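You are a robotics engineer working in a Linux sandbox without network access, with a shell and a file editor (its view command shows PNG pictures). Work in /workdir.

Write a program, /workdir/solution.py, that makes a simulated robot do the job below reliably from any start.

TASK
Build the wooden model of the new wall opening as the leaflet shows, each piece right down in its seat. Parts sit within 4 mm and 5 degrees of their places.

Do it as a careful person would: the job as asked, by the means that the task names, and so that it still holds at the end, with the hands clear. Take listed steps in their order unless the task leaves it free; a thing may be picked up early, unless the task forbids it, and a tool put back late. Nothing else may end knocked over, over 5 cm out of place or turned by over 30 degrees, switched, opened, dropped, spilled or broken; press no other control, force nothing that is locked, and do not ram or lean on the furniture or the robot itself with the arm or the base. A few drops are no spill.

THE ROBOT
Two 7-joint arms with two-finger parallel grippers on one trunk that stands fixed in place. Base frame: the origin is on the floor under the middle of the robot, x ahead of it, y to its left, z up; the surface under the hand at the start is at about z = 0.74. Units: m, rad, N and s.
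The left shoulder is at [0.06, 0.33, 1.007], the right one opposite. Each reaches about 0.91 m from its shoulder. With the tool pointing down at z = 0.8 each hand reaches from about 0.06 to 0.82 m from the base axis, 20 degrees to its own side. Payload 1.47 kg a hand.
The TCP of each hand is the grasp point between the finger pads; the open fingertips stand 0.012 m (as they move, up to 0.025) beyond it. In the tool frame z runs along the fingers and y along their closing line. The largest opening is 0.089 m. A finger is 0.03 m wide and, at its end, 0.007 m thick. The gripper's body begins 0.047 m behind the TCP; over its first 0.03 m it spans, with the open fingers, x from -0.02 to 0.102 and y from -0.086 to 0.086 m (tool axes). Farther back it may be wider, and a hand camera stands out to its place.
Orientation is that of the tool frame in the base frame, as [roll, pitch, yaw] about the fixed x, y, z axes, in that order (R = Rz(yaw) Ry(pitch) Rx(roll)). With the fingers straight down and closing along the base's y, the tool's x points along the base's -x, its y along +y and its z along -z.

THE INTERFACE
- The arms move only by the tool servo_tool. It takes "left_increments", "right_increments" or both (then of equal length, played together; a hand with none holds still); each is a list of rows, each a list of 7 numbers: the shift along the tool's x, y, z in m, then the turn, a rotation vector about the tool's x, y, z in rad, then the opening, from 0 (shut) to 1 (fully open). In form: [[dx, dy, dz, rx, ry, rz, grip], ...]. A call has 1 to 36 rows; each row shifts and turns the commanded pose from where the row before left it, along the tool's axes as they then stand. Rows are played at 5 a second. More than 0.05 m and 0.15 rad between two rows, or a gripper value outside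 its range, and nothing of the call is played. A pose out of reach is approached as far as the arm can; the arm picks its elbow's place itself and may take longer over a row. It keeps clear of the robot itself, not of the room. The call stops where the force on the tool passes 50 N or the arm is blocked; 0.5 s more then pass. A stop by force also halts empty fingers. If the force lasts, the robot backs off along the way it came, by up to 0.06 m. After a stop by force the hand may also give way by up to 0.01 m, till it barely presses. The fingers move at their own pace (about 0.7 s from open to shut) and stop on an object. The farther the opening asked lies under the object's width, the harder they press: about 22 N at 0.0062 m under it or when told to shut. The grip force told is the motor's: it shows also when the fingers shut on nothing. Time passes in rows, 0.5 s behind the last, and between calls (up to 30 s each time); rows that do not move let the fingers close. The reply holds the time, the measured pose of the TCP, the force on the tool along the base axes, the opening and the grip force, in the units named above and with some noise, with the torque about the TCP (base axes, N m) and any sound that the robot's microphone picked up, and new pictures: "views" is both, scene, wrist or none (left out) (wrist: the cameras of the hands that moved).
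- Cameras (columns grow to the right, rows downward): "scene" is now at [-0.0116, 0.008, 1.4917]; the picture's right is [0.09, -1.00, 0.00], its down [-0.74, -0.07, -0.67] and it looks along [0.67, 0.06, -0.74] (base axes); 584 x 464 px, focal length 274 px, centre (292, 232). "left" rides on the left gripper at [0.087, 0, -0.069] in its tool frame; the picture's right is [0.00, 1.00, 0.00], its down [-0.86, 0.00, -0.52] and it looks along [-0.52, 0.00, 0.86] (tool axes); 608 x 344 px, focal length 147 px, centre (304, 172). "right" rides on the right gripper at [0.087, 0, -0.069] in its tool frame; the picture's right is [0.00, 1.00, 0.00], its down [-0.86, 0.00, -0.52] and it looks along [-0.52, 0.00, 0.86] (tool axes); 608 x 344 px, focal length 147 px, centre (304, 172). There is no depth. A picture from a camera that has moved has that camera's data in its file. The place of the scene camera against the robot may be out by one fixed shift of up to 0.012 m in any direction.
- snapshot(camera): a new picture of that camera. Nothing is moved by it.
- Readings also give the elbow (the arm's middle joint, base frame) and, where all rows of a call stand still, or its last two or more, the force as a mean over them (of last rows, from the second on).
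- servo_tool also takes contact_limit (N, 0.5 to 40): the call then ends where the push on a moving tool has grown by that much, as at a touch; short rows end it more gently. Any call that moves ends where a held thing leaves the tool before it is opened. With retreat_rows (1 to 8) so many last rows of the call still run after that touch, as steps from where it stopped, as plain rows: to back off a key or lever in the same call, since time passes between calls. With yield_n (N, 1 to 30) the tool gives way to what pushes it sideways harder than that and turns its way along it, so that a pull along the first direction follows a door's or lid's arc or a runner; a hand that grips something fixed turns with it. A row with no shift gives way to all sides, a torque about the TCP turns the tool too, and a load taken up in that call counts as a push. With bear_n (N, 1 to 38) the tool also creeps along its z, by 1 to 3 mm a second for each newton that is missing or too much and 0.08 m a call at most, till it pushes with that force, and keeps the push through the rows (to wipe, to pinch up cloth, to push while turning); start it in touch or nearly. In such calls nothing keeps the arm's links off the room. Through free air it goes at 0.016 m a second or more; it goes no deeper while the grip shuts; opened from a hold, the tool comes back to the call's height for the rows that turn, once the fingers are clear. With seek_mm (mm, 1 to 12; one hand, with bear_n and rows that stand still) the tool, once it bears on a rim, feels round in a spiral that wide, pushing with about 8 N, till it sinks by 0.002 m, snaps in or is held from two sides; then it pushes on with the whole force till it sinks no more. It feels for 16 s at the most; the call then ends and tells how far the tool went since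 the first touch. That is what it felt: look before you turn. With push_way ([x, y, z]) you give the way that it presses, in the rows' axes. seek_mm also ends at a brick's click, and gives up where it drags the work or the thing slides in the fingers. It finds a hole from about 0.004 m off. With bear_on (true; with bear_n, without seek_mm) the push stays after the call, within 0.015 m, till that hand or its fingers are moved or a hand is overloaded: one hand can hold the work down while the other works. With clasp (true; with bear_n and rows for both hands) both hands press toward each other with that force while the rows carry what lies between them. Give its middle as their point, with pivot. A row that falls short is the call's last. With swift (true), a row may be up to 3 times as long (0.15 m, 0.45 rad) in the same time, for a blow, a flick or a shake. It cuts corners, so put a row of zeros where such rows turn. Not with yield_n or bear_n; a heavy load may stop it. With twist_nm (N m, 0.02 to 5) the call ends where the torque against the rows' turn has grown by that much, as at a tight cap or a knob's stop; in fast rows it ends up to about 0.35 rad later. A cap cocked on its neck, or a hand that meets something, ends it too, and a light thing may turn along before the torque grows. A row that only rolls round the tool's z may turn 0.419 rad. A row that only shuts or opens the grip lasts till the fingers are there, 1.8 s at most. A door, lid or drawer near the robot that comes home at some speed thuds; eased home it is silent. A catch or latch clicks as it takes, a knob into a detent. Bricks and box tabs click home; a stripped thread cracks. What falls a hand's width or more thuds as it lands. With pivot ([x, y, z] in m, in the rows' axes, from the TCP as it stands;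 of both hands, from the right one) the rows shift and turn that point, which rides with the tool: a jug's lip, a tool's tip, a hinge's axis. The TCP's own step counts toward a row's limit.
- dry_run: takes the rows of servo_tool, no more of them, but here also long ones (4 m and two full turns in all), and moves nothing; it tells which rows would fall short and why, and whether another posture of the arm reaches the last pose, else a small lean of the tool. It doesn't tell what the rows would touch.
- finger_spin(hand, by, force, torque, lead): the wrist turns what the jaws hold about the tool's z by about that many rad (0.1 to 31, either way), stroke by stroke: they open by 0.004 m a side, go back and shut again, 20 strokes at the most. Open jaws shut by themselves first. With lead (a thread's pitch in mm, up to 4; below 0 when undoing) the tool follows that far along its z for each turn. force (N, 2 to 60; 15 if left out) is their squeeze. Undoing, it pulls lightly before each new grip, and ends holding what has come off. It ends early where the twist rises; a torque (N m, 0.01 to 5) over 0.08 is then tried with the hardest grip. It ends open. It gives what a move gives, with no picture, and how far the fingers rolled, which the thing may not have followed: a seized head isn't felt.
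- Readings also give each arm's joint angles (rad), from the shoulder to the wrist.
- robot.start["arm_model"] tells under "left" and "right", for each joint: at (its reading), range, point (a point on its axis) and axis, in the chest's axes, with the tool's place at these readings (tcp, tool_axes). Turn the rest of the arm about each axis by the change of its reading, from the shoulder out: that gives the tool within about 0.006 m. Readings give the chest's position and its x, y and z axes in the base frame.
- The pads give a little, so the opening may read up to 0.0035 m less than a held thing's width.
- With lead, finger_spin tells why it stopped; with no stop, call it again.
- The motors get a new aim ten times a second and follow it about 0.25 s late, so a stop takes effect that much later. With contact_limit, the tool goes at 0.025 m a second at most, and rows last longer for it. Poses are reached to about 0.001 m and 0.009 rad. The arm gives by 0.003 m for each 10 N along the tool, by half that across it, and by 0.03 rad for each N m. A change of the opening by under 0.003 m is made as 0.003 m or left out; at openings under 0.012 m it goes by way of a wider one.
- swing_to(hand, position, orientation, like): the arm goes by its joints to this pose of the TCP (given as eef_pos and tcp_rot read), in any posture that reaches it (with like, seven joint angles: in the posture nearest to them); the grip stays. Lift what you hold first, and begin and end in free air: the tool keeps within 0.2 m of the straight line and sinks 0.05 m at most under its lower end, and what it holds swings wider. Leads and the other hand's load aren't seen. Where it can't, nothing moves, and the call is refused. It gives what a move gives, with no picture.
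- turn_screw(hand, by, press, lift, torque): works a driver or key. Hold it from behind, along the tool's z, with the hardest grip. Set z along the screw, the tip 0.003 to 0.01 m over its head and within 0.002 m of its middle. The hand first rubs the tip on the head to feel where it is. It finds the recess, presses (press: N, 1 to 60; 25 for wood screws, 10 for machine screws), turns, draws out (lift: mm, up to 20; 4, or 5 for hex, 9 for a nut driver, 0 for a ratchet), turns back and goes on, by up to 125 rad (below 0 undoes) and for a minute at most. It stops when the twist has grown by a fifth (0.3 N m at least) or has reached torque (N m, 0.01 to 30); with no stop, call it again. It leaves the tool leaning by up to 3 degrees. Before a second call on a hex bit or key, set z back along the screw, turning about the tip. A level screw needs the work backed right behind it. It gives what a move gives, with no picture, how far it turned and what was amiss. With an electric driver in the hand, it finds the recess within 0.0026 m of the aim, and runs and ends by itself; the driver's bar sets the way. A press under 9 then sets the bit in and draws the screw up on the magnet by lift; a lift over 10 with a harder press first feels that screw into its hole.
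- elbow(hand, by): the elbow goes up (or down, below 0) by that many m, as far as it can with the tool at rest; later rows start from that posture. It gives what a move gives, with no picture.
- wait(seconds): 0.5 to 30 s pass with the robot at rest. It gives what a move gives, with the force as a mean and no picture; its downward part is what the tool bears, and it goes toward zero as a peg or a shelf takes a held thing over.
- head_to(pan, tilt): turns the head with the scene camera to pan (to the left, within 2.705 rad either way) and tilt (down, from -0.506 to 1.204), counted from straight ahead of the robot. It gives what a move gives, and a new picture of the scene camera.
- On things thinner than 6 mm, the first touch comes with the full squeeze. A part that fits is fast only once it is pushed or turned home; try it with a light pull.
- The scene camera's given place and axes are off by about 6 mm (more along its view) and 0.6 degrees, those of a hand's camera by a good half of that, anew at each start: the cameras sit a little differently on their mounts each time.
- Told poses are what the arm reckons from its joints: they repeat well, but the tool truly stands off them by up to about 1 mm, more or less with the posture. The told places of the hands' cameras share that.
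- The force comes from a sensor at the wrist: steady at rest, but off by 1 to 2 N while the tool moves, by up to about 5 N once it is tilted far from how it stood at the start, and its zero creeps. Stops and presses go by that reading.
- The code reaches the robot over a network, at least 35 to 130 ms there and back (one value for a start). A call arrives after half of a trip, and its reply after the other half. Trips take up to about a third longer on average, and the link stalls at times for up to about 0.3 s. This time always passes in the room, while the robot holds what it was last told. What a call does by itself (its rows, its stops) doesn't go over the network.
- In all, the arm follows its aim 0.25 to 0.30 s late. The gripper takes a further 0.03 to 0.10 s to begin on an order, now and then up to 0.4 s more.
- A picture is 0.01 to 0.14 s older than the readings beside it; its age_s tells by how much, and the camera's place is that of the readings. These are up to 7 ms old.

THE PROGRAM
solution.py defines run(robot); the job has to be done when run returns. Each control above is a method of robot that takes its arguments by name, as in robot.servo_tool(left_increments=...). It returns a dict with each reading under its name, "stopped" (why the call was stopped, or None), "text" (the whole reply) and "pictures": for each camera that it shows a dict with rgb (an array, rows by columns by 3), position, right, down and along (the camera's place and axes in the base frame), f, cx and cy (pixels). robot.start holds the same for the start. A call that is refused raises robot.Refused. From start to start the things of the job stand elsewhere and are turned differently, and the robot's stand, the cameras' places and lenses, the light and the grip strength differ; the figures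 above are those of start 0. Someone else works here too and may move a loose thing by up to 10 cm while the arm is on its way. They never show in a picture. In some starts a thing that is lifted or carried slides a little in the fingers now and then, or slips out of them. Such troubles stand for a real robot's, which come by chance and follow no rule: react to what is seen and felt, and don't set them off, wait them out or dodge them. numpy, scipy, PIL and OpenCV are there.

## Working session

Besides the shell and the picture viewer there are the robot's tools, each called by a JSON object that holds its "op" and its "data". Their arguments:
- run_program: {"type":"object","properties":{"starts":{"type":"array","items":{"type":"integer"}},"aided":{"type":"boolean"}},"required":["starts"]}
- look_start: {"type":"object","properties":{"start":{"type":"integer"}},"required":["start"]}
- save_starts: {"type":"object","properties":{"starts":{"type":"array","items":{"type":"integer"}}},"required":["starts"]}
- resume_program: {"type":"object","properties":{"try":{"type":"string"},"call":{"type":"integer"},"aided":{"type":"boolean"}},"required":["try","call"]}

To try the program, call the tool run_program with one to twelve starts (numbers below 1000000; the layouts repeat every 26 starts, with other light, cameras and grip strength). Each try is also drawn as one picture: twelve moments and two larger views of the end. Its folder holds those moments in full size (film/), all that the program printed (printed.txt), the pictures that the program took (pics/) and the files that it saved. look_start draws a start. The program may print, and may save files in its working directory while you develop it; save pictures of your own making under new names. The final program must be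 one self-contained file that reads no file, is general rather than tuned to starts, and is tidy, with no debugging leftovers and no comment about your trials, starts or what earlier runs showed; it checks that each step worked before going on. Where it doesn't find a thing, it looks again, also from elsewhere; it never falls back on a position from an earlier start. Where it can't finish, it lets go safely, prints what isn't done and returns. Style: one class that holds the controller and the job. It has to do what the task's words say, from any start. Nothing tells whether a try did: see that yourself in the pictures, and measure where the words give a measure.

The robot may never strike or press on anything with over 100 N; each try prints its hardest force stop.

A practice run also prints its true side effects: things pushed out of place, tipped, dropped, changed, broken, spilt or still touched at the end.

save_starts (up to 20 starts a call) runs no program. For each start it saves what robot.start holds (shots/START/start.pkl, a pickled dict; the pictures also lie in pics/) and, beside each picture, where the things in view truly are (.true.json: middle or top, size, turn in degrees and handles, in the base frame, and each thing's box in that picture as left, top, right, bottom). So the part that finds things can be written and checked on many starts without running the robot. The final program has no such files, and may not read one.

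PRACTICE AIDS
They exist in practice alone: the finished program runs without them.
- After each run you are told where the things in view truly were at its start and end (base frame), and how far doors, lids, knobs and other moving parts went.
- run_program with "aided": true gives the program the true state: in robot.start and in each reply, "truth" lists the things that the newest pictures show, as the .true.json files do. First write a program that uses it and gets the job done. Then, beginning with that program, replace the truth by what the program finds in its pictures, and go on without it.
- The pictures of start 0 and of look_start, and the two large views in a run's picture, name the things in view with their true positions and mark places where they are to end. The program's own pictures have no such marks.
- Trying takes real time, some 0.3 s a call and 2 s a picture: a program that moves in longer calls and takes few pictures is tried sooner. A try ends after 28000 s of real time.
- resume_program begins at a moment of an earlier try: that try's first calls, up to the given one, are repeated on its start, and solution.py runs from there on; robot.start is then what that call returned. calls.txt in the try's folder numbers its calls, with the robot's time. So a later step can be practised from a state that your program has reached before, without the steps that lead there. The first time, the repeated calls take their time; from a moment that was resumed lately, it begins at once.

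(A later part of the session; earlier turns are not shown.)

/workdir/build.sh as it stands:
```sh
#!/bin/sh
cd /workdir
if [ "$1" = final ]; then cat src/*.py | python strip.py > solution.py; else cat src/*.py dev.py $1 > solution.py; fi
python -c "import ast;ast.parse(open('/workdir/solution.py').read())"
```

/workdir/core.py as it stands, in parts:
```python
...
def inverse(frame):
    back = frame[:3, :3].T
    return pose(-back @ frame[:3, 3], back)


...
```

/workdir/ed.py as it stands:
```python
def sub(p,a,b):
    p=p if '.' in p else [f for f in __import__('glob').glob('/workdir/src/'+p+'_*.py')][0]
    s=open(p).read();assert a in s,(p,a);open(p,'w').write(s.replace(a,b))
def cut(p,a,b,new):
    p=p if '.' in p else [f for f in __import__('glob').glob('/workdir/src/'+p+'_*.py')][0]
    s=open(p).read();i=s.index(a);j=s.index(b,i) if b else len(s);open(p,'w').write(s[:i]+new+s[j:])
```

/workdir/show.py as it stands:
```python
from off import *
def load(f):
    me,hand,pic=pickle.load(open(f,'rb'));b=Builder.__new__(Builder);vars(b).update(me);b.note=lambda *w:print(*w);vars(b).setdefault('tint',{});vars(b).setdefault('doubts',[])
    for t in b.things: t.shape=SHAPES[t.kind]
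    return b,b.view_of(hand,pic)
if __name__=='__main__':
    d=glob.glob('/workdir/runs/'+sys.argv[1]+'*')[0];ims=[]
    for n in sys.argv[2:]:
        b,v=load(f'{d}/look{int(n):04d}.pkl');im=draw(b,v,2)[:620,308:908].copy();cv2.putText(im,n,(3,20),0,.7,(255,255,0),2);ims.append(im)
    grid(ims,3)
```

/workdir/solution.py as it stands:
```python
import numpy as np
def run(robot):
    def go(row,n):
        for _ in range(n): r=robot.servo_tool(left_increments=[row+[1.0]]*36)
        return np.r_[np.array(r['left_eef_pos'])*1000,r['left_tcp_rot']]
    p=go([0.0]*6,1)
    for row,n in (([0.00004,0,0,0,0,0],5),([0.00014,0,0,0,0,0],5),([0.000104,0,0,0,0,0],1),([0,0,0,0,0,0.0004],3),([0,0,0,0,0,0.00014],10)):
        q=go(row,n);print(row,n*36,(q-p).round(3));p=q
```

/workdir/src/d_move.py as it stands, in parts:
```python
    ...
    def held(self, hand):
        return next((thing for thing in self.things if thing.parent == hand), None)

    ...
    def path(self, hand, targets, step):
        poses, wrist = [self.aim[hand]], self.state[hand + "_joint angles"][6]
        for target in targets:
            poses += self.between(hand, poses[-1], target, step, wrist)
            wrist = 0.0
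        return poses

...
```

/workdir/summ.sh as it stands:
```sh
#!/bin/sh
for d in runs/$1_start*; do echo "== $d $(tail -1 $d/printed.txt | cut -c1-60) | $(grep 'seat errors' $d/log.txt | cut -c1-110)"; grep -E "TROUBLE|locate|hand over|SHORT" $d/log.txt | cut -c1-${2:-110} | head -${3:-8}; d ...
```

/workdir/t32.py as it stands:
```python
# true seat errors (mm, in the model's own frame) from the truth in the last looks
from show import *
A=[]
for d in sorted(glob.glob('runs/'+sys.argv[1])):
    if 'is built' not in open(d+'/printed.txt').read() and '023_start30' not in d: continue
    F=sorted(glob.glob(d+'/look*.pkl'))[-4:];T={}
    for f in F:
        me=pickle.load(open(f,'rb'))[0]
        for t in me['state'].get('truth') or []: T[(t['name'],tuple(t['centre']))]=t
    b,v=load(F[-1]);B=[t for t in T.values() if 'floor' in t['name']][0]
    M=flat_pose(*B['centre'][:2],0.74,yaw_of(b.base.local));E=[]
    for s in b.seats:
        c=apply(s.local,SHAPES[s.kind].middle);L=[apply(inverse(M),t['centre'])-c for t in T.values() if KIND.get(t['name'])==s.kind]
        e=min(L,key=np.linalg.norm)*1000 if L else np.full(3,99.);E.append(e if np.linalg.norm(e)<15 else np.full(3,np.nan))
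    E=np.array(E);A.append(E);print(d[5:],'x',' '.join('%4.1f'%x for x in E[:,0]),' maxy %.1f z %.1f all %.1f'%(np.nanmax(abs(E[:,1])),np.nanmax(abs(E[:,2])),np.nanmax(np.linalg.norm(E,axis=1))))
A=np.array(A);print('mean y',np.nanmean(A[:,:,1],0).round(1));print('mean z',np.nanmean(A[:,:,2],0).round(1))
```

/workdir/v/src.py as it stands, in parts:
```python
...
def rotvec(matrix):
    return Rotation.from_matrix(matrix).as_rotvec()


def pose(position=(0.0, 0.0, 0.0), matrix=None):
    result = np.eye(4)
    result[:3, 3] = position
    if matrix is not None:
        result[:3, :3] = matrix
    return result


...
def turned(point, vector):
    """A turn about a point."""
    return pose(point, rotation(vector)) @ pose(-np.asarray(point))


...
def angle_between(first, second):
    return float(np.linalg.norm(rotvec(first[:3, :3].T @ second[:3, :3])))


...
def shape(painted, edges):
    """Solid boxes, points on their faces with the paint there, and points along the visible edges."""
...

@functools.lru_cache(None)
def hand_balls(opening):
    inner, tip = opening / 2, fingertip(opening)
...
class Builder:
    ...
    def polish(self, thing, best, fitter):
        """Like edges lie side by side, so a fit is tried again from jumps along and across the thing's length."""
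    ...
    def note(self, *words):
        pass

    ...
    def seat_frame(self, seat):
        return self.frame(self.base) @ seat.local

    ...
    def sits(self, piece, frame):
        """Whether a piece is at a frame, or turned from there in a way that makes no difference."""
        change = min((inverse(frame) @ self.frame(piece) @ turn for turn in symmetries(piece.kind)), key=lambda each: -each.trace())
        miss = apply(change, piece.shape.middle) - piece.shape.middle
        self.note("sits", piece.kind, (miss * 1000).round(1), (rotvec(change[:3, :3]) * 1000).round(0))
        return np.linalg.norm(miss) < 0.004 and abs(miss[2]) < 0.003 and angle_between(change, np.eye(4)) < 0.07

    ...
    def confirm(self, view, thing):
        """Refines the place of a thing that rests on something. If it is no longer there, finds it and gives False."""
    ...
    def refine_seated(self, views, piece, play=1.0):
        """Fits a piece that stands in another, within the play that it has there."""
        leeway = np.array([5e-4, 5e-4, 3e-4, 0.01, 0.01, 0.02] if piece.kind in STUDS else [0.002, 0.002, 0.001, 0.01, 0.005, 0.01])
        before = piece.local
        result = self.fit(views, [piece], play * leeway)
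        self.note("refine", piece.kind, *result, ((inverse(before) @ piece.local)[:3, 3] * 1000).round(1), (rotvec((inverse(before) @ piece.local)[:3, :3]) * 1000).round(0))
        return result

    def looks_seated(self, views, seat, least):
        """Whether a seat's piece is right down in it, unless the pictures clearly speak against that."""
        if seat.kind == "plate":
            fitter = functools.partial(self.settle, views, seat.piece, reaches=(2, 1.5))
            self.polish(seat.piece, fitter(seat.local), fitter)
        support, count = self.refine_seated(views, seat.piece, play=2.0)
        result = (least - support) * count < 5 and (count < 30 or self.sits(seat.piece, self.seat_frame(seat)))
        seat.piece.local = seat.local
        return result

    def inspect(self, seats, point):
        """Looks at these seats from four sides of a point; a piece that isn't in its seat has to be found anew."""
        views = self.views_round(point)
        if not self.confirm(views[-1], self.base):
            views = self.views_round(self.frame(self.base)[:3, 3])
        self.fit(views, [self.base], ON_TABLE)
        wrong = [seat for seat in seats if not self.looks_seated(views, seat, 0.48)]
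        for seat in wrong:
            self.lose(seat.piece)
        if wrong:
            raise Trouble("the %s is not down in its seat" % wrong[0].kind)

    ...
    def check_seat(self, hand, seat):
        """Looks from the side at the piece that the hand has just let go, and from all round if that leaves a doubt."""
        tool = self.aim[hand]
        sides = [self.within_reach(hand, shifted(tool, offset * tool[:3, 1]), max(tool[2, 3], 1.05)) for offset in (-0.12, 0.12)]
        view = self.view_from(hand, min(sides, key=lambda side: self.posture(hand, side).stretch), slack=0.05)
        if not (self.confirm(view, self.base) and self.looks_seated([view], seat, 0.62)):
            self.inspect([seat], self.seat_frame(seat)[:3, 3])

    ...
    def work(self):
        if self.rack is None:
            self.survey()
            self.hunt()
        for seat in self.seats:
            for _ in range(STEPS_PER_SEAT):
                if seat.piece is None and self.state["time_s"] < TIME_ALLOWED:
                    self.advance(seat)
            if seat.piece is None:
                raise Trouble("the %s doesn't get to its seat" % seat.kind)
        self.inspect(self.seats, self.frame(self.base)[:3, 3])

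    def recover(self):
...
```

```bash
cd /workdir && export OMP_NUM_THREADS=1 OPENBLAS_NUM_THREADS=1 && cat > v/e.py <<'E'
from ed import *
cut('f','    def looks_seated','    def inspect','''    def looks_seated(self, views, seat, least):
        """Whether the pictures show a seat's piece right down in it, rather than a little higher up or not at all."""
        piece, frame = seat.piece, self.seat_frame(seat)
        fitter = functools.partial(self.settle, views, piece, reaches=(3, 2, 1.5), paint=False)
        if seat.kind == "plate":
            self.polish(piece, fitter(seat.local), fitter)
        support, count = self.refine_seated(views, piece, play=2.0)
        result = (least - support) * count < 5 and (count < 30 or self.sits(piece, frame))
        for lift in lifts(seat.kind) if result else ():
            rival = fitter(seat.local @ lift, leeway=ANYHOW / 3)
            self.note("rival", support, rival.quality, count)
            result &= (rival.quality - support - 0.06) * count < 4 or self.sits(piece, frame)
        piece.local = seat.local
        return result

''')
sub('b','''@functools.lru_cache(None)
def grips_for''','''def lifts(kind):
    """How a piece stands if it has not gone right down: too high altogether, or a beam at one end."""
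    outer = SHAPES[kind]
    end, heights = np.eye(3)[outer.along] * outer.high, (0.006, 0.013)
    tips = [turned(-side * end, np.cross(side * end, UP) * height / (2 * end @ end)) for side in (-1, 1) for height in heights]
    return [pose(height * UP) for height in heights] + tips * (kind not in STUDS)


@functools.lru_cache(None)
def grips_for''')
sub('f','''        return np.linalg.norm(miss) < 0.004 and abs(miss[2]) < 0.003 and angle_between(change, np.eye(4)) < 0.07''',
'''        turn = rotvec(change[:3, :3]) * (1 - 0.6 * np.eye(3)[piece.shape.along])
        return np.linalg.norm(miss) < 0.004 and abs(miss[2]) < 0.003 and np.linalg.norm(turn) < 0.06''')
E
PYTHONPATH=. python v/e.py && cat > t34.py <<'E'
# bench for looks_seated: t34.py part parts GLOB
from show import *
import os
E=[]
for d in sorted(glob.glob('runs/'+sys.argv[3])):
    L=[l.split() for l in open(d+'/log.txt') if ' truth ' not in l];done=set()
    for i,(a,c) in enumerate(zip(L,L[1:])):
        if len(a)>5 and a[2]=='confirm' and a[3]=='base' and c[2]=='refine' and a[0] not in done and os.path.exists(d+'/look%04d.pkl'%int(a[0])):
            done.add(a[0]);E.append((d,int(a[0])))
out=[]
for d,n in E[int(sys.argv[1])::int(sys.argv[2])]:
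    b,v=load(d+'/look%04d.pkl'%n)
    if any(b.held(h) for h in HANDS): continue
    F=[f for f in sorted(glob.glob(d+'/look*.pkl')) if int(f[-8:-4])<=n][-4:]
    multi=int(F[0][-8:-4])>=n-12 and len(F)==4
    V=[v]
    if multi:
        V=[load(f)[1] for f in F[:-1]]+[v]
    b.note=lambda *w:None;b.find_again=lambda t:None
    b.confirm(v,b.base)
    if multi: b.fit(V,[b.base],ON_TABLE)
    S=[s for s in b.seats if s.piece]
    if not S: continue
    S=S[-6:] if multi and len(S)==17 else S[-1:]
    for s in S:
        row=[]
        loc=s.local;Ls=lifts(s.kind)
        for fake in [np.eye(4),pose((0,0,-.0045)),pose((0,0,-.009))]+[inverse(x) for x in Ls[3:4]+Ls[4:5]]:
            N=[];b.note=lambda *w:N.append(w);s.local=s.piece.local=loc@fake
            r=b.looks_seated(V,s,0.42 if multi else 0.6)
            R=[w for w in N if w[0]=='refine'][-1];riv=max([w[2] for w in N if w[0]=='rival'] or [0])
            row.append((r,round(R[2],2),round(riv,2),round(R[3])))
        s.local=s.piece.local=loc
        out.append((d[5:],n,s.kind,multi,row))
pickle.dump(out,open('v/seat%s.pkl'%sys.argv[1],'wb'))
E
cat > t35.py <<'E'
import pickle,collections,numpy as np
O=pickle.load(open('v/seat0.pkl','rb'))+pickle.load(open('v/seat1.pkl','rb'));S=collections.defaultdict(list)
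for o in O: S[o[2],o[3]].append(o)
for k in sorted(S):
    print(k,len(S[k]),'pass rate',np.mean([[x[0] for x in o[4]] for o in S[k]],0).round(2))
    for o in S[k]:
        if not o[4][0][0] and (k[1] or o[4][0][2]): print('    rejected',o[0],o[1],o[4][0])
E
time (python t34.py 0 2 '023_*' & python t34.py 1 2 '023_*'; wait); python t35.py
```

```text
('header', False) 10 pass rate [1.  0.3 0.  0.1 0.6]
('jack', False) 20 pass rate [1.   0.95 0.85]
('joist', False) 61 pass rate [0.89 0.23 0.   0.02 0.54]
    rejected 023_start34 419 (np.False_, 0.64, 0.81, 78)
    rejected 023_start27 267 (np.False_, 0.61, 0.76, 69)
    rejected 023_start27 302 (np.False_, 0.61, 0.75, 80)
    rejected 023_start30 324 (np.False_, 0.64, 0.86, 79)
    rejected 023_start30 401 (np.False_, 0.64, 0.82, 80)
    rejected 023_start36 312 (np.False_, 0.62, 0.77, 77)
('joist', True) 68 pass rate [0.97 0.04 0.03 0.03 0.47]
    rejected 023_start37 377 (np.False_, 0.45, 0, 245)
    rejected 023_start37 337 (np.False_, 0.51, 0.77, 238)
('long', False) 40 pass rate [1.  1.  0.8]
('plate', False) 10 pass rate [1.  0.  0.  0.  0.4]
('short', False) 30 pass rate [1.   0.63 0.57]
real	0m39.798s
user	1m12.892s
sys	0m0.483s
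```

```bash
cd /workdir && cat > v/e.py <<'E'
from ed import *
sub('f','self.looks_seated(views, seat, 0.48)','self.looks_seated(views, seat, 0.42)')
sub('f','self.looks_seated([view], seat, 0.62)','self.looks_seated([view], seat, 0.6)')
sub('f','''        self.inspect(self.seats, self.frame(self.base)[:3, 3])
''','''        # The joists lie on top of everything else, so they sit right only if the rest still does.
        self.inspect([seat for seat in self.seats if seat.kind == "joist"], self.frame(self.base)[:3, 3])
''')
E
PYTHONPATH=. python v/e.py && ./build.sh
```

```text
(no output)
```

{"op": "run_program", "data": {"starts": [52,54,58,59,61,64,65,66,67,69,71,72], "aided": true}}

```text
start 52: the program ran to its end; ended at 846 s after 392 calls; force stops 0; side effects: none; picture: runs/025_start52/film.png
truly, at the start (base frame, m): model floor and wall middle [0.637, -0.01, 0.859], turned -90.0 degrees; long model stud middle [0.729, -0.34, 0.849], turned -101.0 degrees; long model stud middle [0.742, -0.277, 0.849], turned -101.0 degrees; long model stud middle [0.674, -0.33, 0.849], turned -101.0 degrees; long model stud middle [0.687, -0.267, 0.849], turned -101.0 degrees; model jack stud middle [0.62, -0.319, 0.814], turned -101.0 degrees; model jack stud middle [0.632, -0.256, 0.814], turned -101.0 degrees; short model stud middle [0.565, -0.308, 0.771], turned -101.0 degrees; short model stud middle [0.577, -0.245, 0.771], turned -101.0 degrees; short model stud middle [0.522, -0.235, 0.771], turned -101.0 degrees; model header middle [0.696, 0.32, 0.754], turned -100.0 degrees; model top plate middle [0.482, -0.012, 0.756], turned -88.0 degrees; model joist middle [0.362, 0.039, 0.751], turned -15.0 degrees; model joist middle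 [0.403, 0.289, 0.751], turned 22.0 degrees; model joist middle [0.551, 0.508, 0.751], turned -136.0 degrees; model joist middle [0.509, 0.307, 0.751], turned -28.0 degrees
truly, at the end (base frame, m): model floor and wall middle [0.352, 0.034, 0.859], turned -89.0 degrees; long model stud middle [0.303, -0.056, 0.849], turned -89.0 degrees; long model stud middle [0.299, 0.178, 0.849], turned -89.0 degrees; long model stud middle [0.3, 0.121, 0.849], turned -89.0 degrees; long model stud middle [0.304, -0.112, 0.849], turned -89.0 degrees; model jack stud middle [0.303, -0.043, 0.814], turned -89.0 degrees; model jack stud middle [0.3, 0.108, 0.814], turned -89.0 degrees; model header middle [0.302, 0.034, 0.898], turned 91.0 degrees; model top plate middle [0.301, 0.033, 0.961], turned -89.0 degrees; model joist middle [0.354, 0.115, 0.975], turned 91.0 degrees; model joist middle [0.359, -0.101, 0.975], turned -89.0 degrees; model joist middle [0.354, 0.061, 0.975], turned 91.0 degrees; model joist middle [0.353, 0.169, 0.975], turned -89.0 degrees; model joist middle [0.357, -0.047, 0.975], turned -89.0 degrees; model joist middle [0.356, 0.007, 0.975], turned -89.0 degrees; red breaker middle [0.532, -0.515, 0.774], turned -90.0 degrees
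The model is built.
real 1353 s, cpu 76, looks 80

start 54: the program ran to its end; ended at 806 s after 373 calls; force stops 0; side effects: none; picture: runs/025_start54/film.png
truly, at the start (base frame, m): model floor and wall middle [0.658, -0.097, 0.859], turned -90.0 degrees; long model stud middle [0.74, -0.434, 0.849], turned -99.0 degrees; long model stud middle [0.75, -0.371, 0.849], turned -99.0 degrees; long model stud middle [0.685, -0.425, 0.849], turned -99.0 degrees; long model stud middle [0.695, -0.362, 0.849], turned -99.0 degrees; model jack stud middle [0.629, -0.416, 0.814], turned -99.0 degrees; model jack stud middle [0.639, -0.353, 0.814], turned -99.0 degrees; short model stud middle [0.574, -0.407, 0.771], turned -99.0 degrees; short model stud middle [0.584, -0.344, 0.771], turned -99.0 degrees; short model stud middle [0.529, -0.335, 0.771], turned -99.0 degrees; model header middle [0.649, 0.19, 0.754], turned -74.0 degrees; model top plate middle [0.405, -0.033, 0.756], turned -133.0 degrees; model joist middle [0.532, 0.171, 0.751], turned 18.0 degrees; model joist middle [0.414, 0.176, 0.751], turned -46.0 degrees; model joist middle [0.431, 0.28, 0.751], turned -102.0 degrees; model joist middle [0.434, 0.431, 0.751], turned -91.0 degrees
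truly, at the end (base frame, m): model floor and wall middle [0.563, -0.074, 0.859], turned -90.0 degrees; long model stud middle [0.511, -0.219, 0.849], turned -90.0 degrees; long model stud middle [0.514, 0.071, 0.849], turned -90.0 degrees; long model stud middle [0.512, -0.162, 0.849], turned -91.0 degrees; long model stud middle [0.514, 0.014, 0.849], turned -91.0 degrees; model jack stud middle [0.512, -0.149, 0.814], turned -90.0 degrees; model jack stud middle [0.513, 0.001, 0.814], turned -90.0 degrees; short model stud middle [0.513, -0.121, 0.927], turned -91.0 degrees; short model stud middle [0.513, -0.073, 0.927], turned -90.0 degrees; short model stud middle [0.514, -0.025, 0.927], turned -91.0 degrees; model header middle [0.513, -0.073, 0.898], turned -91.0 degrees; model top plate middle [0.513, -0.075, 0.961], turned -91.0 degrees; model joist middle [0.566, -0.156, 0.975], turned 90.0 degrees; model joist middle [0.568, 0.006, 0.975], turned -90.0 degrees; model joist middle [0.566, -0.102, 0.975], turned -90.0 degrees; model joist middle [0.568, 0.061, 0.975], turned -90.0 degrees
The model is built.
real 1301 s, cpu 60, looks 74

start 58: the program ran to its end; ended at 785 s after 373 calls; force stops 0; side effects: none; picture: runs/025_start58/film.png
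truly, at the start (base frame, m): model floor and wall middle [0.765, -0.075, 0.859], turned 50.0 degrees; long model stud middle [0.732, -0.394, 0.849], turned -84.0 degrees; long model stud middle [0.725, -0.331, 0.849], turned -84.0 degrees; long model stud middle [0.676, -0.4, 0.849], turned -84.0 degrees; long model stud middle [0.669, -0.337, 0.849], turned -84.0 degrees; model jack stud middle [0.62, -0.406, 0.814], turned -84.0 degrees; model jack stud middle [0.614, -0.343, 0.814], turned -84.0 degrees; short model stud middle [0.565, -0.412, 0.771], turned -84.0 degrees; short model stud middle [0.558, -0.348, 0.771], turned -84.0 degrees; short model stud middle [0.502, -0.354, 0.771], turned -84.0 degrees; model header middle [0.724, 0.218, 0.754], turned -89.0 degrees; model top plate middle [0.428, -0.071, 0.756], turned 122.0 degrees; model joist middle [0.504, 0.134, 0.751], turned 89.0 degrees; model joist middle [0.463, 0.276, 0.751], turned 92.0 degrees; model joist middle [0.668, 0.343, 0.751], turned 80.0 degrees; model joist middle [0.436, 0.324, 0.751], turned 91.0 degrees
truly, at the end (base frame, m): model floor and wall middle [0.429, -0.13, 0.859], turned 51.0 degrees; long model stud middle [0.559, -0.049, 0.849], turned -129.0 degrees; long model stud middle [0.523, -0.093, 0.849], turned -129.0 degrees; long model stud middle [0.377, -0.275, 0.849], turned -129.0 degrees; long model stud middle [0.413, -0.231, 0.849], turned -129.0 degrees; model jack stud middle [0.421, -0.22, 0.814], turned 51.0 degrees; model jack stud middle [0.515, -0.103, 0.814], turned 51.0 degrees; short model stud middle [0.439, -0.199, 0.927], turned -129.0 degrees; short model stud middle [0.499, -0.124, 0.927], turned -129.0 degrees; short model stud middle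 [0.469, -0.162, 0.927], turned -129.0 degrees; model header middle [0.469, -0.162, 0.898], turned -129.0 degrees; model top plate middle [0.468, -0.162, 0.961], turned 51.0 degrees; model joist middle [0.51, -0.022, 0.975], turned 51.0 degrees; model joist middle [0.375, -0.191, 0.975], turned 51.0 degrees; model joist middle [0.477, -0.065, 0.975], turned 51.0 degrees; model joist middle [0.341, -0.233, 0.975], turned 51.0 degrees
The model is built.
real 1233 s, cpu 54, looks 84

start 59: the program ran to its end; ended at 932 s after 439 calls; force stops 0; side effects: none; picture: runs/025_start59/film.png
truly, at the start (base frame, m): model floor and wall middle [0.773, -0.064, 0.859], turned 23.0 degrees; long model stud middle [0.752, -0.386, 0.849], turned -97.0 degrees; long model stud middle [0.76, -0.323, 0.849], turned -97.0 degrees; long model stud middle [0.696, -0.38, 0.849], turned -97.0 degrees; long model stud middle [0.704, -0.316, 0.849], turned -97.0 degrees; model jack stud middle [0.641, -0.373, 0.814], turned -97.0 degrees; model jack stud middle [0.648, -0.309, 0.814], turned -97.0 degrees; short model stud middle [0.585, -0.366, 0.771], turned -97.0 degrees; short model stud middle [0.593, -0.303, 0.771], turned -97.0 degrees; short model stud middle [0.537, -0.296, 0.771], turned -97.0 degrees; model header middle [0.702, 0.231, 0.754], turned -71.0 degrees; model top plate middle [0.52, -0.071, 0.756], turned -84.0 degrees; model joist middle [0.395, -0.168, 0.751], turned -130.0 degrees; model joist middle [0.571, 0.153, 0.751], turned -96.0 degrees; model joist middle [0.561, 0.258, 0.751], turned 136.0 degrees; model joist middle [0.632, 0.381, 0.751], turned -50.0 degrees
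truly, at the end (base frame, m): model floor and wall middle [0.467, -0.064, 0.859], turned 23.0 degrees; long model stud middle [0.62, -0.053, 0.849], turned 23.0 degrees; long model stud middle [0.354, -0.168, 0.849], turned 23.0 degrees; long model stud middle [0.568, -0.075, 0.849], turned 23.0 degrees; long model stud middle [0.406, -0.145, 0.849], turned 23.0 degrees; model jack stud middle [0.556, -0.081, 0.814], turned 23.0 degrees; model jack stud middle [0.418, -0.14, 0.814], turned 23.0 degrees; short model stud middle [0.531, -0.091, 0.927], turned 24.0 degrees; short model stud middle [0.487, -0.109, 0.927], turned 23.0 degrees; short model stud middle [0.443, -0.129, 0.927], turned 24.0 degrees; model header middle [0.487, -0.109, 0.898], turned 23.0 degrees; model top plate middle [0.488, -0.11, 0.961], turned 23.0 degrees; model joist middle [0.59, -0.007, 0.975], turned -156.0 degrees; model joist middle [0.342, -0.115, 0.975], turned -156.0 degrees; model joist middle [0.441, -0.071, 0.975], turned 24.0 degrees; model joist middle [0.391, -0.092, 0.975], turned -156.0 degrees
Trouble: the joist is not down in its seat.
Trouble: the joist is not down in its seat.
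The model is built.
real 1451 s, cpu 58, looks 92

start 61: the program ran to its end; ended at 760 s after 357 calls; force stops 0; side effects: none; picture: runs/025_start61/film.png
truly, at the start (base frame, m): model floor and wall middle [0.614, -0.065, 0.859], turned -85.0 degrees; long model stud middle [0.73, -0.41, 0.849], turned -97.0 degrees; long model stud middle [0.737, -0.346, 0.849], turned -97.0 degrees; long model stud middle [0.674, -0.403, 0.849], turned -97.0 degrees; long model stud middle [0.682, -0.34, 0.849], turned -97.0 degrees; model jack stud middle [0.618, -0.396, 0.814], turned -97.0 degrees; model jack stud middle [0.626, -0.333, 0.814], turned -97.0 degrees; short model stud middle [0.563, -0.389, 0.771], turned -97.0 degrees; short model stud middle [0.571, -0.326, 0.771], turned -97.0 degrees; short model stud middle [0.515, -0.319, 0.771], turned -97.0 degrees; model header middle [0.696, 0.265, 0.754], turned -94.0 degrees; model top plate middle [0.361, -0.005, 0.756], turned -99.0 degrees; model joist middle [0.67, 0.152, 0.751], turned 91.0 degrees; model joist middle [0.785, -0.129, 0.751], turned 27.0 degrees; model joist middle [0.529, 0.245, 0.751], turned -97.0 degrees; model joist middle [0.585, 0.293, 0.751], turned -79.0 degrees
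truly, at the end (base frame, m): model floor and wall middle [0.421, -0.041, 0.859], turned -84.0 degrees; long model stud middle [0.38, -0.134, 0.849], turned -84.0 degrees; long model stud middle [0.386, -0.19, 0.849], turned -84.0 degrees; long model stud middle [0.362, 0.041, 0.849], turned -84.0 degrees; long model stud middle [0.355, 0.098, 0.849], turned -84.0 degrees; model jack stud middle [0.378, -0.121, 0.814], turned -84.0 degrees; model jack stud middle [0.363, 0.028, 0.814], turned -84.0 degrees; short model stud middle [0.371, -0.046, 0.927], turned -84.0 degrees; model header middle [0.371, -0.046, 0.898], turned -84.0 degrees; model top plate middle [0.371, -0.045, 0.961], turned -84.0 degrees; model joist middle [0.439, -0.174, 0.975], turned 96.0 degrees; model joist middle [0.422, -0.013, 0.975], turned -84.0 degrees; model joist middle [0.416, 0.041, 0.975], turned -84.0 degrees; model joist middle [0.411, 0.094, 0.975], turned -84.0 degrees; model joist middle [0.433, -0.121, 0.975], turned 96.0 degrees; model joist middle [0.428, -0.067, 0.975], turned -84.0 degrees
The model is built.
real 1229 s, cpu 55, looks 69

start 64: the program ran to its end; ended at 907 s after 425 calls; force stops 0; side effects: none; picture: runs/025_start64/film.png
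truly, at the start (base frame, m): model floor and wall middle [0.619, -0.069, 0.859], turned -90.0 degrees; long model stud middle [0.721, -0.382, 0.849], turned -73.0 degrees; long model stud middle [0.702, -0.321, 0.849], turned -73.0 degrees; long model stud middle [0.668, -0.399, 0.849], turned -73.0 degrees; long model stud middle [0.649, -0.338, 0.849], turned -73.0 degrees; model jack stud middle [0.615, -0.415, 0.814], turned -73.0 degrees; model jack stud middle [0.595, -0.354, 0.814], turned -73.0 degrees; short model stud middle [0.561, -0.432, 0.771], turned -73.0 degrees; short model stud middle [0.542, -0.371, 0.771], turned -73.0 degrees; short model stud middle [0.488, -0.388, 0.771], turned -73.0 degrees; model header middle [0.445, 0.46, 0.754], turned 27.0 degrees; model top plate middle [0.495, -0.058, 0.756], turned -86.0 degrees; model joist middle [0.385, 0.061, 0.751], turned 156.0 degrees; model joist middle [0.686, 0.408, 0.751], turned -178.0 degrees; model joist middle [0.325, 0.236, 0.751], turned -8.0 degrees; model joist middle [0.549, 0.343, 0.751], turned -109.0 degrees
truly, at the end (base frame, m): model floor and wall middle [0.528, -0.104, 0.859], turned -91.0 degrees; long model stud middle [0.476, -0.248, 0.849], turned -91.0 degrees; long model stud middle [0.477, -0.192, 0.849], turned -91.0 degrees; long model stud middle [0.479, 0.042, 0.849], turned -90.0 degrees; long model stud middle [0.478, -0.015, 0.849], turned -91.0 degrees; model jack stud middle [0.478, -0.028, 0.814], turned -90.0 degrees; model jack stud middle [0.477, -0.178, 0.814], turned -91.0 degrees; short model stud middle [0.477, -0.152, 0.927], turned -91.0 degrees; short model stud middle [0.477, -0.104, 0.927], turned -91.0 degrees; model header middle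 [0.478, -0.104, 0.898], turned -91.0 degrees; model top plate middle [0.477, -0.103, 0.961], turned -91.0 degrees; model joist middle [0.529, -0.239, 0.975], turned 89.0 degrees; model joist middle [0.533, -0.023, 0.975], turned 89.0 degrees; model joist middle [0.532, -0.131, 0.975], turned 89.0 degrees; model joist middle [0.531, -0.076, 0.975], turned -91.0 degrees; model joist middle [0.533, 0.032, 0.975], turned -91.0 degrees
Trouble: the plate slipped out of the left hand.
The model is built.
real 1493 s, cpu 77, looks 80

start 65: the program ran to its end; ended at 862 s after 431 calls; force stops 0; side effects: none; picture: runs/025_start65/film.png
truly, at the start (base frame, m): model floor and wall middle [0.647, -0.081, 0.859], turned -92.0 degrees; long model stud middle [0.681, -0.364, 0.849], turned -80.0 degrees; long model stud middle [0.671, -0.301, 0.849], turned -80.0 degrees; long model stud middle [0.626, -0.373, 0.849], turned -80.0 degrees; long model stud middle [0.616, -0.31, 0.849], turned -80.0 degrees; model jack stud middle [0.571, -0.383, 0.814], turned -80.0 degrees; model jack stud middle [0.56, -0.319, 0.814], turned -80.0 degrees; short model stud middle [0.516, -0.392, 0.771], turned -80.0 degrees; short model stud middle [0.505, -0.329, 0.771], turned -80.0 degrees; short model stud middle [0.45, -0.338, 0.771], turned -80.0 degrees; model top plate middle [0.389, -0.091, 0.756], turned 49.0 degrees; model joist middle [0.506, 0.163, 0.751], turned 97.0 degrees; model joist middle [0.424, 0.327, 0.751], turned 146.0 degrees; model joist middle [0.623, 0.215, 0.751], turned -86.0 degrees; model joist middle [0.556, 0.432, 0.751], turned 61.0 degrees; model joist middle [0.631, 0.299, 0.751], turned -119.0 degrees
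truly, at the end (base frame, m): model floor and wall middle [0.46, -0.071, 0.859], turned -93.0 degrees; long model stud middle [0.403, -0.213, 0.849], turned -93.0 degrees; long model stud middle [0.406, -0.157, 0.849], turned -92.0 degrees; long model stud middle [0.416, 0.076, 0.849], turned -93.0 degrees; long model stud middle [0.413, 0.019, 0.849], turned -93.0 degrees; model jack stud middle [0.406, -0.144, 0.814], turned -93.0 degrees; model jack stud middle [0.413, 0.006, 0.814], turned -93.0 degrees; short model stud middle [0.41, -0.068, 0.927], turned -93.0 degrees; model header middle [0.41, -0.068, 0.898], turned 88.0 degrees; model top plate middle [0.41, -0.068, 0.961], turned -93.0 degrees; model joist middle [0.462, -0.097, 0.975], turned 87.0 degrees; model joist middle [0.457, -0.205, 0.975], turned 87.0 degrees; model joist middle [0.467, 0.011, 0.975], turned -93.0 degrees; model joist middle [0.461, -0.151, 0.975], turned 87.0 degrees; model joist middle [0.465, -0.043, 0.975], turned -93.0 degrees; model joist middle [0.469, 0.064, 0.975], turned -93.0 degrees
Trouble: the joist is not down in its seat.
The model is built.
real 1405 s, cpu 54, looks 84

start 66: the program ran to its end; ended at 862 s after 399 calls; force stops 0; side effects: none; picture: runs/025_start66/film.png
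truly, at the start (base frame, m): model floor and wall middle [0.709, -0.079, 0.859], turned -85.0 degrees; long model stud middle [0.644, -0.376, 0.849], turned -91.0 degrees; long model stud middle [0.645, -0.312, 0.849], turned -91.0 degrees; long model stud middle [0.588, -0.375, 0.849], turned -91.0 degrees; long model stud middle [0.589, -0.311, 0.849], turned -91.0 degrees; model jack stud middle [0.532, -0.374, 0.814], turned -91.0 degrees; model jack stud middle [0.533, -0.31, 0.814], turned -91.0 degrees; short model stud middle [0.476, -0.373, 0.771], turned -91.0 degrees; short model stud middle [0.477, -0.309, 0.771], turned -91.0 degrees; short model stud middle [0.421, -0.308, 0.771], turned -91.0 degrees; model header middle [0.665, 0.247, 0.754], turned -89.0 degrees; model top plate middle [0.422, -0.078, 0.756], turned 57.0 degrees; model joist middle [0.373, 0.143, 0.751], turned 42.0 degrees; model joist middle [0.546, 0.154, 0.751], turned -94.0 degrees; model joist middle [0.57, 0.28, 0.751], turned -105.0 degrees; model joist middle [0.563, 0.471, 0.751], turned 82.0 degrees
truly, at the end (base frame, m): model floor and wall middle [0.677, -0.072, 0.859], turned -86.0 degrees; long model stud middle [0.637, -0.22, 0.849], turned -86.0 degrees; long model stud middle [0.633, -0.164, 0.849], turned -86.0 degrees; long model stud middle [0.615, 0.068, 0.849], turned -85.0 degrees; long model stud middle [0.62, 0.012, 0.849], turned -85.0 degrees; model jack stud middle [0.633, -0.151, 0.814], turned -86.0 degrees; model jack stud middle [0.621, -0.001, 0.814], turned -86.0 degrees; short model stud middle [0.63, -0.124, 0.927], turned -86.0 degrees; short model stud middle [0.626, -0.076, 0.927], turned -86.0 degrees; model header middle [0.626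, -0.076, 0.898], turned 94.0 degrees; model top plate middle [0.626, -0.076, 0.961], turned -86.0 degrees; model joist middle [0.681, -0.099, 0.975], turned -85.0 degrees; model joist middle [0.675, 0.009, 0.975], turned -85.0 degrees; model joist middle [0.671, 0.063, 0.975], turned -86.0 degrees; model joist middle [0.69, -0.206, 0.975], turned -85.0 degrees; model joist middle [0.686, -0.153, 0.975], turned -86.0 degrees
The model is built.
real 1298 s, cpu 49, looks 83

start 67: the program ran to its end; ended at 820 s after 382 calls; force stops 0; side effects: none; picture: runs/025_start67/film.png
truly, at the start (base frame, m): model floor and wall middle [0.731, -0.008, 0.859], turned 6.0 degrees; long model stud middle [0.723, -0.355, 0.849], turned -97.0 degrees; long model stud middle [0.73, -0.292, 0.849], turned -97.0 degrees; long model stud middle [0.667, -0.349, 0.849], turned -97.0 degrees; long model stud middle [0.675, -0.285, 0.849], turned -97.0 degrees; model jack stud middle [0.611, -0.342, 0.814], turned -97.0 degrees; model jack stud middle [0.619, -0.278, 0.814], turned -97.0 degrees; short model stud middle [0.556, -0.335, 0.771], turned -97.0 degrees; short model stud middle [0.563, -0.272, 0.771], turned -97.0 degrees; short model stud middle [0.508, -0.265, 0.771], turned -97.0 degrees; model header middle [0.725, 0.221, 0.754], turned 88.0 degrees; model top plate middle [0.402, -0.076, 0.756], turned -46.0 degrees; model joist middle [0.569, 0.152, 0.751], turned -87.0 degrees; model joist middle [0.595, 0.227, 0.751], turned -80.0 degrees; model joist middle [0.417, 0.327, 0.751], turned -56.0 degrees; model joist middle [0.574, 0.289, 0.751], turned -113.0 degrees
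truly, at the end (base frame, m): model floor and wall middle [0.503, -0.067, 0.859], turned 6.0 degrees; long model stud middle [0.596, -0.107, 0.849], turned 6.0 degrees; long model stud middle [0.652, -0.101, 0.849], turned 6.0 degrees; long model stud middle [0.421, -0.126, 0.849], turned 6.0 degrees; long model stud middle [0.365, -0.132, 0.849], turned 6.0 degrees; model jack stud middle [0.583, -0.109, 0.814], turned 6.0 degrees; model jack stud middle [0.434, -0.125, 0.814], turned 6.0 degrees; short model stud middle [0.558, -0.111, 0.927], turned 6.0 degrees; short model stud middle [0.462, -0.122, 0.927], turned 6.0 degrees; short model stud middle [0.51, -0.116, 0.927], turned 6.0 degrees; model header middle [0.51, -0.116, 0.898], turned -174.0 degrees; model top plate middle [0.51, -0.117, 0.961], turned 6.0 degrees; model joist middle [0.477, -0.066, 0.975], turned -173.0 degrees; model joist middle [0.423, -0.072, 0.975], turned -173.0 degrees; model joist middle [0.53, -0.061, 0.975], turned -173.0 degrees; model joist middle [0.369, -0.077, 0.975], turned -173.0 degrees
Trouble: the joist is not down in its seat.
The model is built.
real 1284 s, cpu 49, looks 82

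start 69: the program ran to its end; ended at 925 s after 419 calls; force stops 0; side effects: none; picture: runs/025_start69/film.png
truly, at the start (base frame, m): model floor and wall middle [0.619, -0.032, 0.859], turned -84.0 degrees; long model stud middle [0.765, -0.419, 0.849], turned -101.0 degrees; long model stud middle [0.777, -0.356, 0.849], turned -101.0 degrees; long model stud middle [0.71, -0.408, 0.849], turned -101.0 degrees; long model stud middle [0.722, -0.345, 0.849], turned -101.0 degrees; model jack stud middle [0.655, -0.398, 0.814], turned -101.0 degrees; model jack stud middle [0.667, -0.335, 0.814], turned -101.0 degrees; short model stud middle [0.6, -0.387, 0.771], turned -101.0 degrees; short model stud middle [0.612, -0.324, 0.771], turned -101.0 degrees; short model stud middle [0.558, -0.313, 0.771], turned -101.0 degrees; model header middle [0.698, 0.274, 0.754], turned -97.0 degrees; model top plate middle [0.461, -0.241, 0.756], turned 89.0 degrees; model joist middle [0.504, 0.314, 0.751], turned -85.0 degrees; model joist middle [0.388, 0.046, 0.751], turned 56.0 degrees; model joist middle [0.569, 0.194, 0.751], turned -105.0 degrees; model joist middle [0.628, 0.453, 0.751], turned 122.0 degrees
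truly, at the end (base frame, m): model floor and wall middle [0.353, -0.002, 0.859], turned -83.0 degrees; long model stud middle [0.32, -0.152, 0.849], turned -83.0 degrees; long model stud middle [0.287, 0.136, 0.849], turned -84.0 degrees; long model stud middle [0.314, -0.096, 0.849], turned -83.0 degrees; long model stud middle [0.293, 0.079, 0.849], turned -83.0 degrees; model jack stud middle [0.312, -0.082, 0.814], turned -83.0 degrees; model jack stud middle [0.294, 0.067, 0.814], turned -83.0 degrees; model header middle [0.304, -0.009, 0.898], turned 97.0 degrees; model top plate middle [0.303, -0.009, 0.961], turned -83.0 degrees; model joist middle [0.341, 0.132, 0.975], turned -83.0 degrees; model joist middle [0.373, -0.136, 0.975], turned -83.0 degrees; model joist middle [0.355, 0.025, 0.975], turned 97.0 degrees; model joist middle [0.367, -0.083, 0.975], turned -83.0 degrees; model joist middle [0.348, 0.078, 0.975], turned 97.0 degrees; model joist middle [0.36, -0.029, 0.975], turned -83.0 degrees; blue faucet cartridge middle [0.337, 0.792, 0.796], turned -90.0 degrees
Trouble: the jack slipped out of the right hand.
Trouble: the jack is not in the right hand as it should be.
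The model is built.
real 1450 s, cpu 60, looks 90

start 71: the program ran to its end; ended at 814 s after 396 calls; force stops 0; side effects: none; picture: runs/025_start71/film.png
truly, at the start (base frame, m): model floor and wall middle [0.752, -0.024, 0.859], turned -96.0 degrees; long model stud middle [0.72, -0.337, 0.849], turned -86.0 degrees; long model stud middle [0.716, -0.273, 0.849], turned -86.0 degrees; long model stud middle [0.664, -0.341, 0.849], turned -86.0 degrees; long model stud middle [0.66, -0.277, 0.849], turned -86.0 degrees; model jack stud middle [0.609, -0.345, 0.814], turned -86.0 degrees; model jack stud middle [0.604, -0.281, 0.814], turned -86.0 degrees; short model stud middle [0.553, -0.348, 0.771], turned -86.0 degrees; short model stud middle [0.548, -0.285, 0.771], turned -86.0 degrees; short model stud middle [0.492, -0.289, 0.771], turned -86.0 degrees; model header middle [0.776, 0.353, 0.754], turned -103.0 degrees; model top plate middle [0.592, -0.044, 0.756], turned -84.0 degrees; model joist middle [0.624, 0.222, 0.751], turned -109.0 degrees; model joist middle [0.416, 0.025, 0.751], turned -163.0 degrees; model joist middle [0.562, 0.494, 0.751], turned -151.0 degrees; model joist middle [0.581, 0.283, 0.751], turned -83.0 degrees
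truly, at the end (base frame, m): model floor and wall middle [0.599, -0.036, 0.859], turned -99.0 degrees; long model stud middle [0.563, 0.059, 0.849], turned -99.0 degrees; long model stud middle [0.572, 0.116, 0.849], turned -99.0 degrees; long model stud middle [0.527, -0.171, 0.849], turned -99.0 degrees; long model stud middle [0.535, -0.116, 0.849], turned -99.0 degrees; model jack stud middle [0.537, -0.102, 0.814], turned -99.0 degrees; model jack stud middle [0.561, 0.046, 0.814], turned -99.0 degrees; model header middle [0.55, -0.029, 0.898], turned 81.0 degrees; model top plate middle [0.55, -0.026, 0.962], turned -99.0 degrees; model joist middle [0.624, 0.098, 0.975], turned -100.0 degrees; model joist middle [0.599, -0.062, 0.975], turned -100.0 degrees; model joist middle [0.59, -0.115, 0.975], turned -100.0 degrees; model joist middle [0.607, -0.009, 0.975], turned -100.0 degrees; model joist middle [0.616, 0.044, 0.975], turned -100.0 degrees; model joist middle [0.581, -0.169, 0.975], turned -100.0 degrees
Trouble: no long within reach.
The model is built.
real 1314 s, cpu 51, looks 74

start 72: the program ran to its end; ended at 1063 s after 506 calls; force stops 0; side effects: none; picture: runs/025_start72/film.png
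truly, at the start (base frame, m): model floor and wall middle [0.63, -0.065, 0.859], turned -94.0 degrees; long model stud middle [0.779, -0.415, 0.849], turned -86.0 degrees; long model stud middle [0.775, -0.351, 0.849], turned -86.0 degrees; long model stud middle [0.723, -0.419, 0.849], turned -86.0 degrees; long model stud middle [0.719, -0.355, 0.849], turned -86.0 degrees; model jack stud middle [0.668, -0.423, 0.814], turned -86.0 degrees; model jack stud middle [0.663, -0.359, 0.814], turned -86.0 degrees; short model stud middle [0.612, -0.427, 0.771], turned -86.0 degrees; short model stud middle [0.607, -0.363, 0.771], turned -86.0 degrees; short model stud middle [0.551, -0.367, 0.771], turned -86.0 degrees; model header middle [0.696, 0.27, 0.754], turned -98.0 degrees; model top plate middle [0.503, -0.06, 0.756], turned -90.0 degrees; model joist middle [0.412, 0.017, 0.751], turned -12.0 degrees; model joist middle [0.43, 0.123, 0.751], turned -87.0 degrees; model joist middle [0.59, 0.283, 0.751], turned -78.0 degrees; model joist middle [0.6, 0.389, 0.751], turned -86.0 degrees
truly, at the end (base frame, m): model floor and wall middle [0.419, -0.005, 0.859], turned -93.0 degrees; long model stud middle [0.376, 0.142, 0.849], turned -93.0 degrees; long model stud middle [0.361, -0.147, 0.849], turned -93.0 degrees; long model stud middle [0.374, 0.085, 0.849], turned -93.0 degrees; long model stud middle [0.364, -0.091, 0.849], turned -93.0 degrees; model jack stud middle [0.373, 0.072, 0.814], turned -93.0 degrees; model jack stud middle [0.365, -0.078, 0.814], turned -93.0 degrees; model header middle [0.369, -0.002, 0.898], turned 87.0 degrees; model top plate middle [0.369, -0.002, 0.962], turned -93.0 degrees; model joist middle [0.421, -0.032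, 0.975], turned -94.0 degrees; model joist middle [0.415, -0.14, 0.975], turned 87.0 degrees; model joist middle [0.424, 0.022, 0.975], turned -94.0 degrees; model joist middle [0.427, 0.076, 0.975], turned -94.0 degrees; model joist middle [0.43, 0.13, 0.975], turned -93.0 degrees; model joist middle [0.418, -0.086, 0.975], turned -93.0 degrees; blue faucet cartridge middle [0.337, 0.792, 0.796], turned -90.0 degrees
Trouble: the joist slipped out of the left hand.
Trouble: the joist is not down in its seat.
The model is built.
real 1655 s, cpu 83, looks 94
```

```bash
cd /workdir && export OMP_NUM_THREADS=1 OPENBLAS_NUM_THREADS=1 && mkdir -p bak025 && cp src/*.py bak025/ && python t32.py '025_*' | cut -c1-150; ./summ.sh 025 130 8
```

```text
025_start52 x  0.8 -0.2  0.8 -0.2 -1.2  nan  nan  nan -0.2 -0.2 -0.2  0.1  0.1  0.1  0.1  0.1  0.1  maxy 1.4 z 0.5 all 1.4
025_start54 x  0.5  0.5  0.5  0.5 -0.5 -0.5 -0.5 -0.5  0.5  0.5  1.5 -0.0  1.0  nan  1.0  1.0  nan  maxy 0.7 z 0.5 all 1.6
025_start58 x -0.0 -0.1 -0.2 -0.7  0.2  0.6  0.2  0.5 -0.4 -0.6 -0.5 -0.4 -0.4  nan  nan -0.3 -0.1  maxy 1.2 z 0.5 all 1.3
025_start59 x -0.1 -0.2  0.3 -0.2  0.4 -0.1  0.4  0.1 -0.3 -0.1  0.9  0.0  0.1  0.4  nan  nan  0.5  maxy 1.0 z 0.5 all 1.2
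025_start61 x -0.1  0.2  0.1  0.1 -0.4 -1.1 -0.4 -0.6 -0.6 -0.3 -1.4 -0.3 -1.1 -0.7  nan  nan -0.8  maxy 1.3 z 0.5 all 1.5
025_start64 x -0.5 -0.6  0.5 -0.5  0.4  0.5  0.5  0.4 -0.5 -0.6 -0.5  nan -0.0 -1.0 -0.0  nan -0.0  maxy 1.8 z 0.5 all 1.8
025_start65 x  0.1 -0.0  0.1 -0.0 -1.0 -0.9 -1.0 -1.0 -0.8 -0.1 -1.0  nan -1.2  nan -1.1 -1.1 -1.0  maxy 1.5 z 0.5 all 1.8
025_start66 x  0.3 -0.2  0.3 -0.2 -0.0  0.1 -0.0 -0.1 -0.6  0.6 -0.0 -0.1  0.1  nan  0.2  nan -0.4  maxy 2.1 z 0.5 all 2.1
025_start67 x  0.0  0.2  0.2  0.1  1.7  1.9  1.7  1.3 -0.5  0.8  1.6  0.7  0.9  1.3  0.5  nan  nan  maxy 0.9 z 0.5 all 2.0
025_start69 x -0.2 -0.3  1.0  0.7  1.4  1.8  1.4  1.0  0.3  0.4  1.3  0.5  1.0  0.4  0.6  1.1  0.4  maxy 1.1 z 0.5 all 2.1
025_start71 x -0.2 -0.1  0.9 -0.3  0.7  1.3  0.7  1.1 -0.5 -1.0 -2.3 -1.3  nan -0.9 -1.3 -1.6  nan  maxy 1.0 z 0.5 all 2.4
025_start72 x  0.7  0.5  0.8  0.5 -0.4 -0.3 -0.4 -0.4 -0.1  0.5 -0.4  nan -0.3 -0.2 -0.1  nan  0.0  maxy 0.9 z 0.5 all 0.9
mean y [-0.5 -0.3 -0.4 -0.2 -0.  -0.1 -0.1 -0.1 -0.7 -0.3 -0.4 -0.   0.  -0.3 -0.6 -0.2 -0.6]
mean z [-0.  -0.  -0.  -0.   0.  -0.5 -0.5 -0.5 -0.  -0.  -0.3 -0.  -0.  -0.  -0.  -0.  -0. ]
== runs/025_start52 real 1353 s, cpu 76, looks 80 |  392  846.2 seat errors 2/0 1/0 2/0 2/0 2/0 ? ? ? 2/0 2/0 1/0 2/0 2/0 2/0 2/0 2/0 2/0
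== runs/025_start54 real 1301 s, cpu 60, looks 74 |  373  805.5 seat errors 1/0 2/0 1/0 1/0 2/0 2/0 47/0 95/0 1/0 1/0 1/0 1/0 1/0 1/0 2/0 1/0 1/0
== runs/025_start58 real 1233 s, cpu 54, looks 84 |  373  785.2 seat errors 149/0 2/0 2/0 2/0 2/0 ? ? ? 2/0 2/0 1/0 2/0 2/0 2/0 2/0 2/0 2/0
== runs/025_start59 real 1451 s, cpu 58, looks 92 |  439  932.3 seat errors 1/1 1/1 1/0 1/0 1/1 ? ? ? 1/0 1/0 1/0 1/0 1/0 1/0 1/0 1/0 1/0
 387  834.4 TROUBLE the joist is not down in its seat 
 397  856.5 locate joist 5.14 0.66 [ 0.589 -0.005  0.983] [-0.005  0.098  0.995] [3.641 3.874 3.951 5.141]
 421  902.8 TROUBLE the joist is not down in its seat 
 429  913.6 locate joist 7.26 0.86 [ 0.343 -0.114  0.976] [-0.041 -0.014  0.999] [2.643 3.955 5.76  7.26 ]
== runs/025_start61 real 1229 s, cpu 55, looks 69 |  357  759.7 seat errors 3/0 2/0 2/0 1/0 2/0 49/0 2/0 47/0 3/0 2/0 3/0 1/0 2/0 2/0 2/0 2/0 2/0
== runs/025_start64 real 1493 s, cpu 77, looks 80 |  425  906.6 seat errors 1/0 1/0 1/0 1/0 1/0 1/0 1/0 49/0 1/0 1/0 0/0 1/0 1/0 1/0 1/0 54/0 1/0
  29  102.4 TROUBLE the plate slipped out of the left hand 
  38  121.4 locate plate 15.40 0.96 [ 0.497 -0.06   0.757] [ 0. -0.  1.] [-11.771   7.326   7.832  15.398]
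== runs/025_start65 real 1405 s, cpu 54, looks 84 |  431  861.7 seat errors 3/0 2/0 3/0 3/0 2/0 47/0 2/0 49/0 3/0 2/0 2/0 2/0 2/0 2/0 2/0 2/0 3/0
 307  631.2 TROUBLE the joist is not down in its seat 
 315  641.2 locate joist 7.52 0.87 [0.469 0.066 0.983] [ 0.046 -0.11   0.993] [2.479 5.866 6.016 7.516]
== runs/025_start66 real 1298 s, cpu 49, looks 83 |  399  861.8 seat errors 1/0 1/0 1/0 1/0 1/0 1/0 1/0 49/0 1/0 1/0 1/0 2/0 1/0 53/0 2/0 2/0 1/0
== runs/025_start67 real 1284 s, cpu 49, looks 82 |  382  820.1 seat errors 1/0 1/0 1/0 1/0 1/0 ? ? ? 2/0 1/0 1/0 1/0 1/0 1/0 1/0 1/0 2/0
 322  713.2 TROUBLE the joist is not down in its seat 
 330  724.8 locate joist 4.89 0.76 [ 0.586 -0.057  0.983] [0.015 0.125 0.992] [0.95  2.45  2.656 4.889]
== runs/025_start69 real 1450 s, cpu 60, looks 90 |  419  925.3 seat errors 2/0 2/0 1/1 1/0 1/0 ? ? ? 1/0 1/0 1/0 1/0 1/0 2/0 1/0 1/0 1/0
  79  205.0 TROUBLE the jack slipped out of the right hand 
  87  218.5 locate jack 7.66 0.93 [ 0.48  -0.278  0.745] [1. 0. 0.] [-1.595  7.599  7.599  7.66 ]
  96  251.6 hand over 1.25 [[ 0.34   0.623 -0.704]
  99  260.5 TROUBLE the jack is not in the right hand as it should be 
 106  281.5 hand over 1.26 [[ 0.355  0.65  -0.671]
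== runs/025_start71 real 1314 s, cpu 51, looks 74 |  396  813.9 seat errors 1/0 1/0 2/0 1/0 2/0 ? ? ? 1/0 0/0 1/0 0/0 1/0 0/0 0/0 1/0 1/0
  58  155.6 SHORT [[0.691, -0.075, 0.97]] [ 0.699 -0.079  0.979] time_s: 155.6 left_eef_pos: [0.3017, 0.5388, 1.1408] left_tcp_rot
 207  459.7 TROUBLE no long within reach 
== runs/025_start72 real 1655 s, cpu 83, looks 94 |  506 1062.8 seat errors 1/0 1/0 1/0 0/0 1/0 ? ? ? 1/0 1/0 1/0 1/0 1/0 1/180 1/0 1/0 1/0
  56  160.1 TROUBLE the joist slipped out of the left hand 
  66  174.6 locate joist 7.91 0.91 [0.281 0.041 0.745] [ 1. -0.  0.] [-4.248  7.769  7.826  7.906]
  78  215.0 hand over 1.11 [[ 0.     0.706 -0.708]
 464  982.7 TROUBLE the joist is not down in its seat 
 472  995.8 locate joist 4.71 0.76 [ 0.418 -0.139  0.982] [-0.036 -0.128  0.991] [1.521 2.571 4.608 4.707]
```

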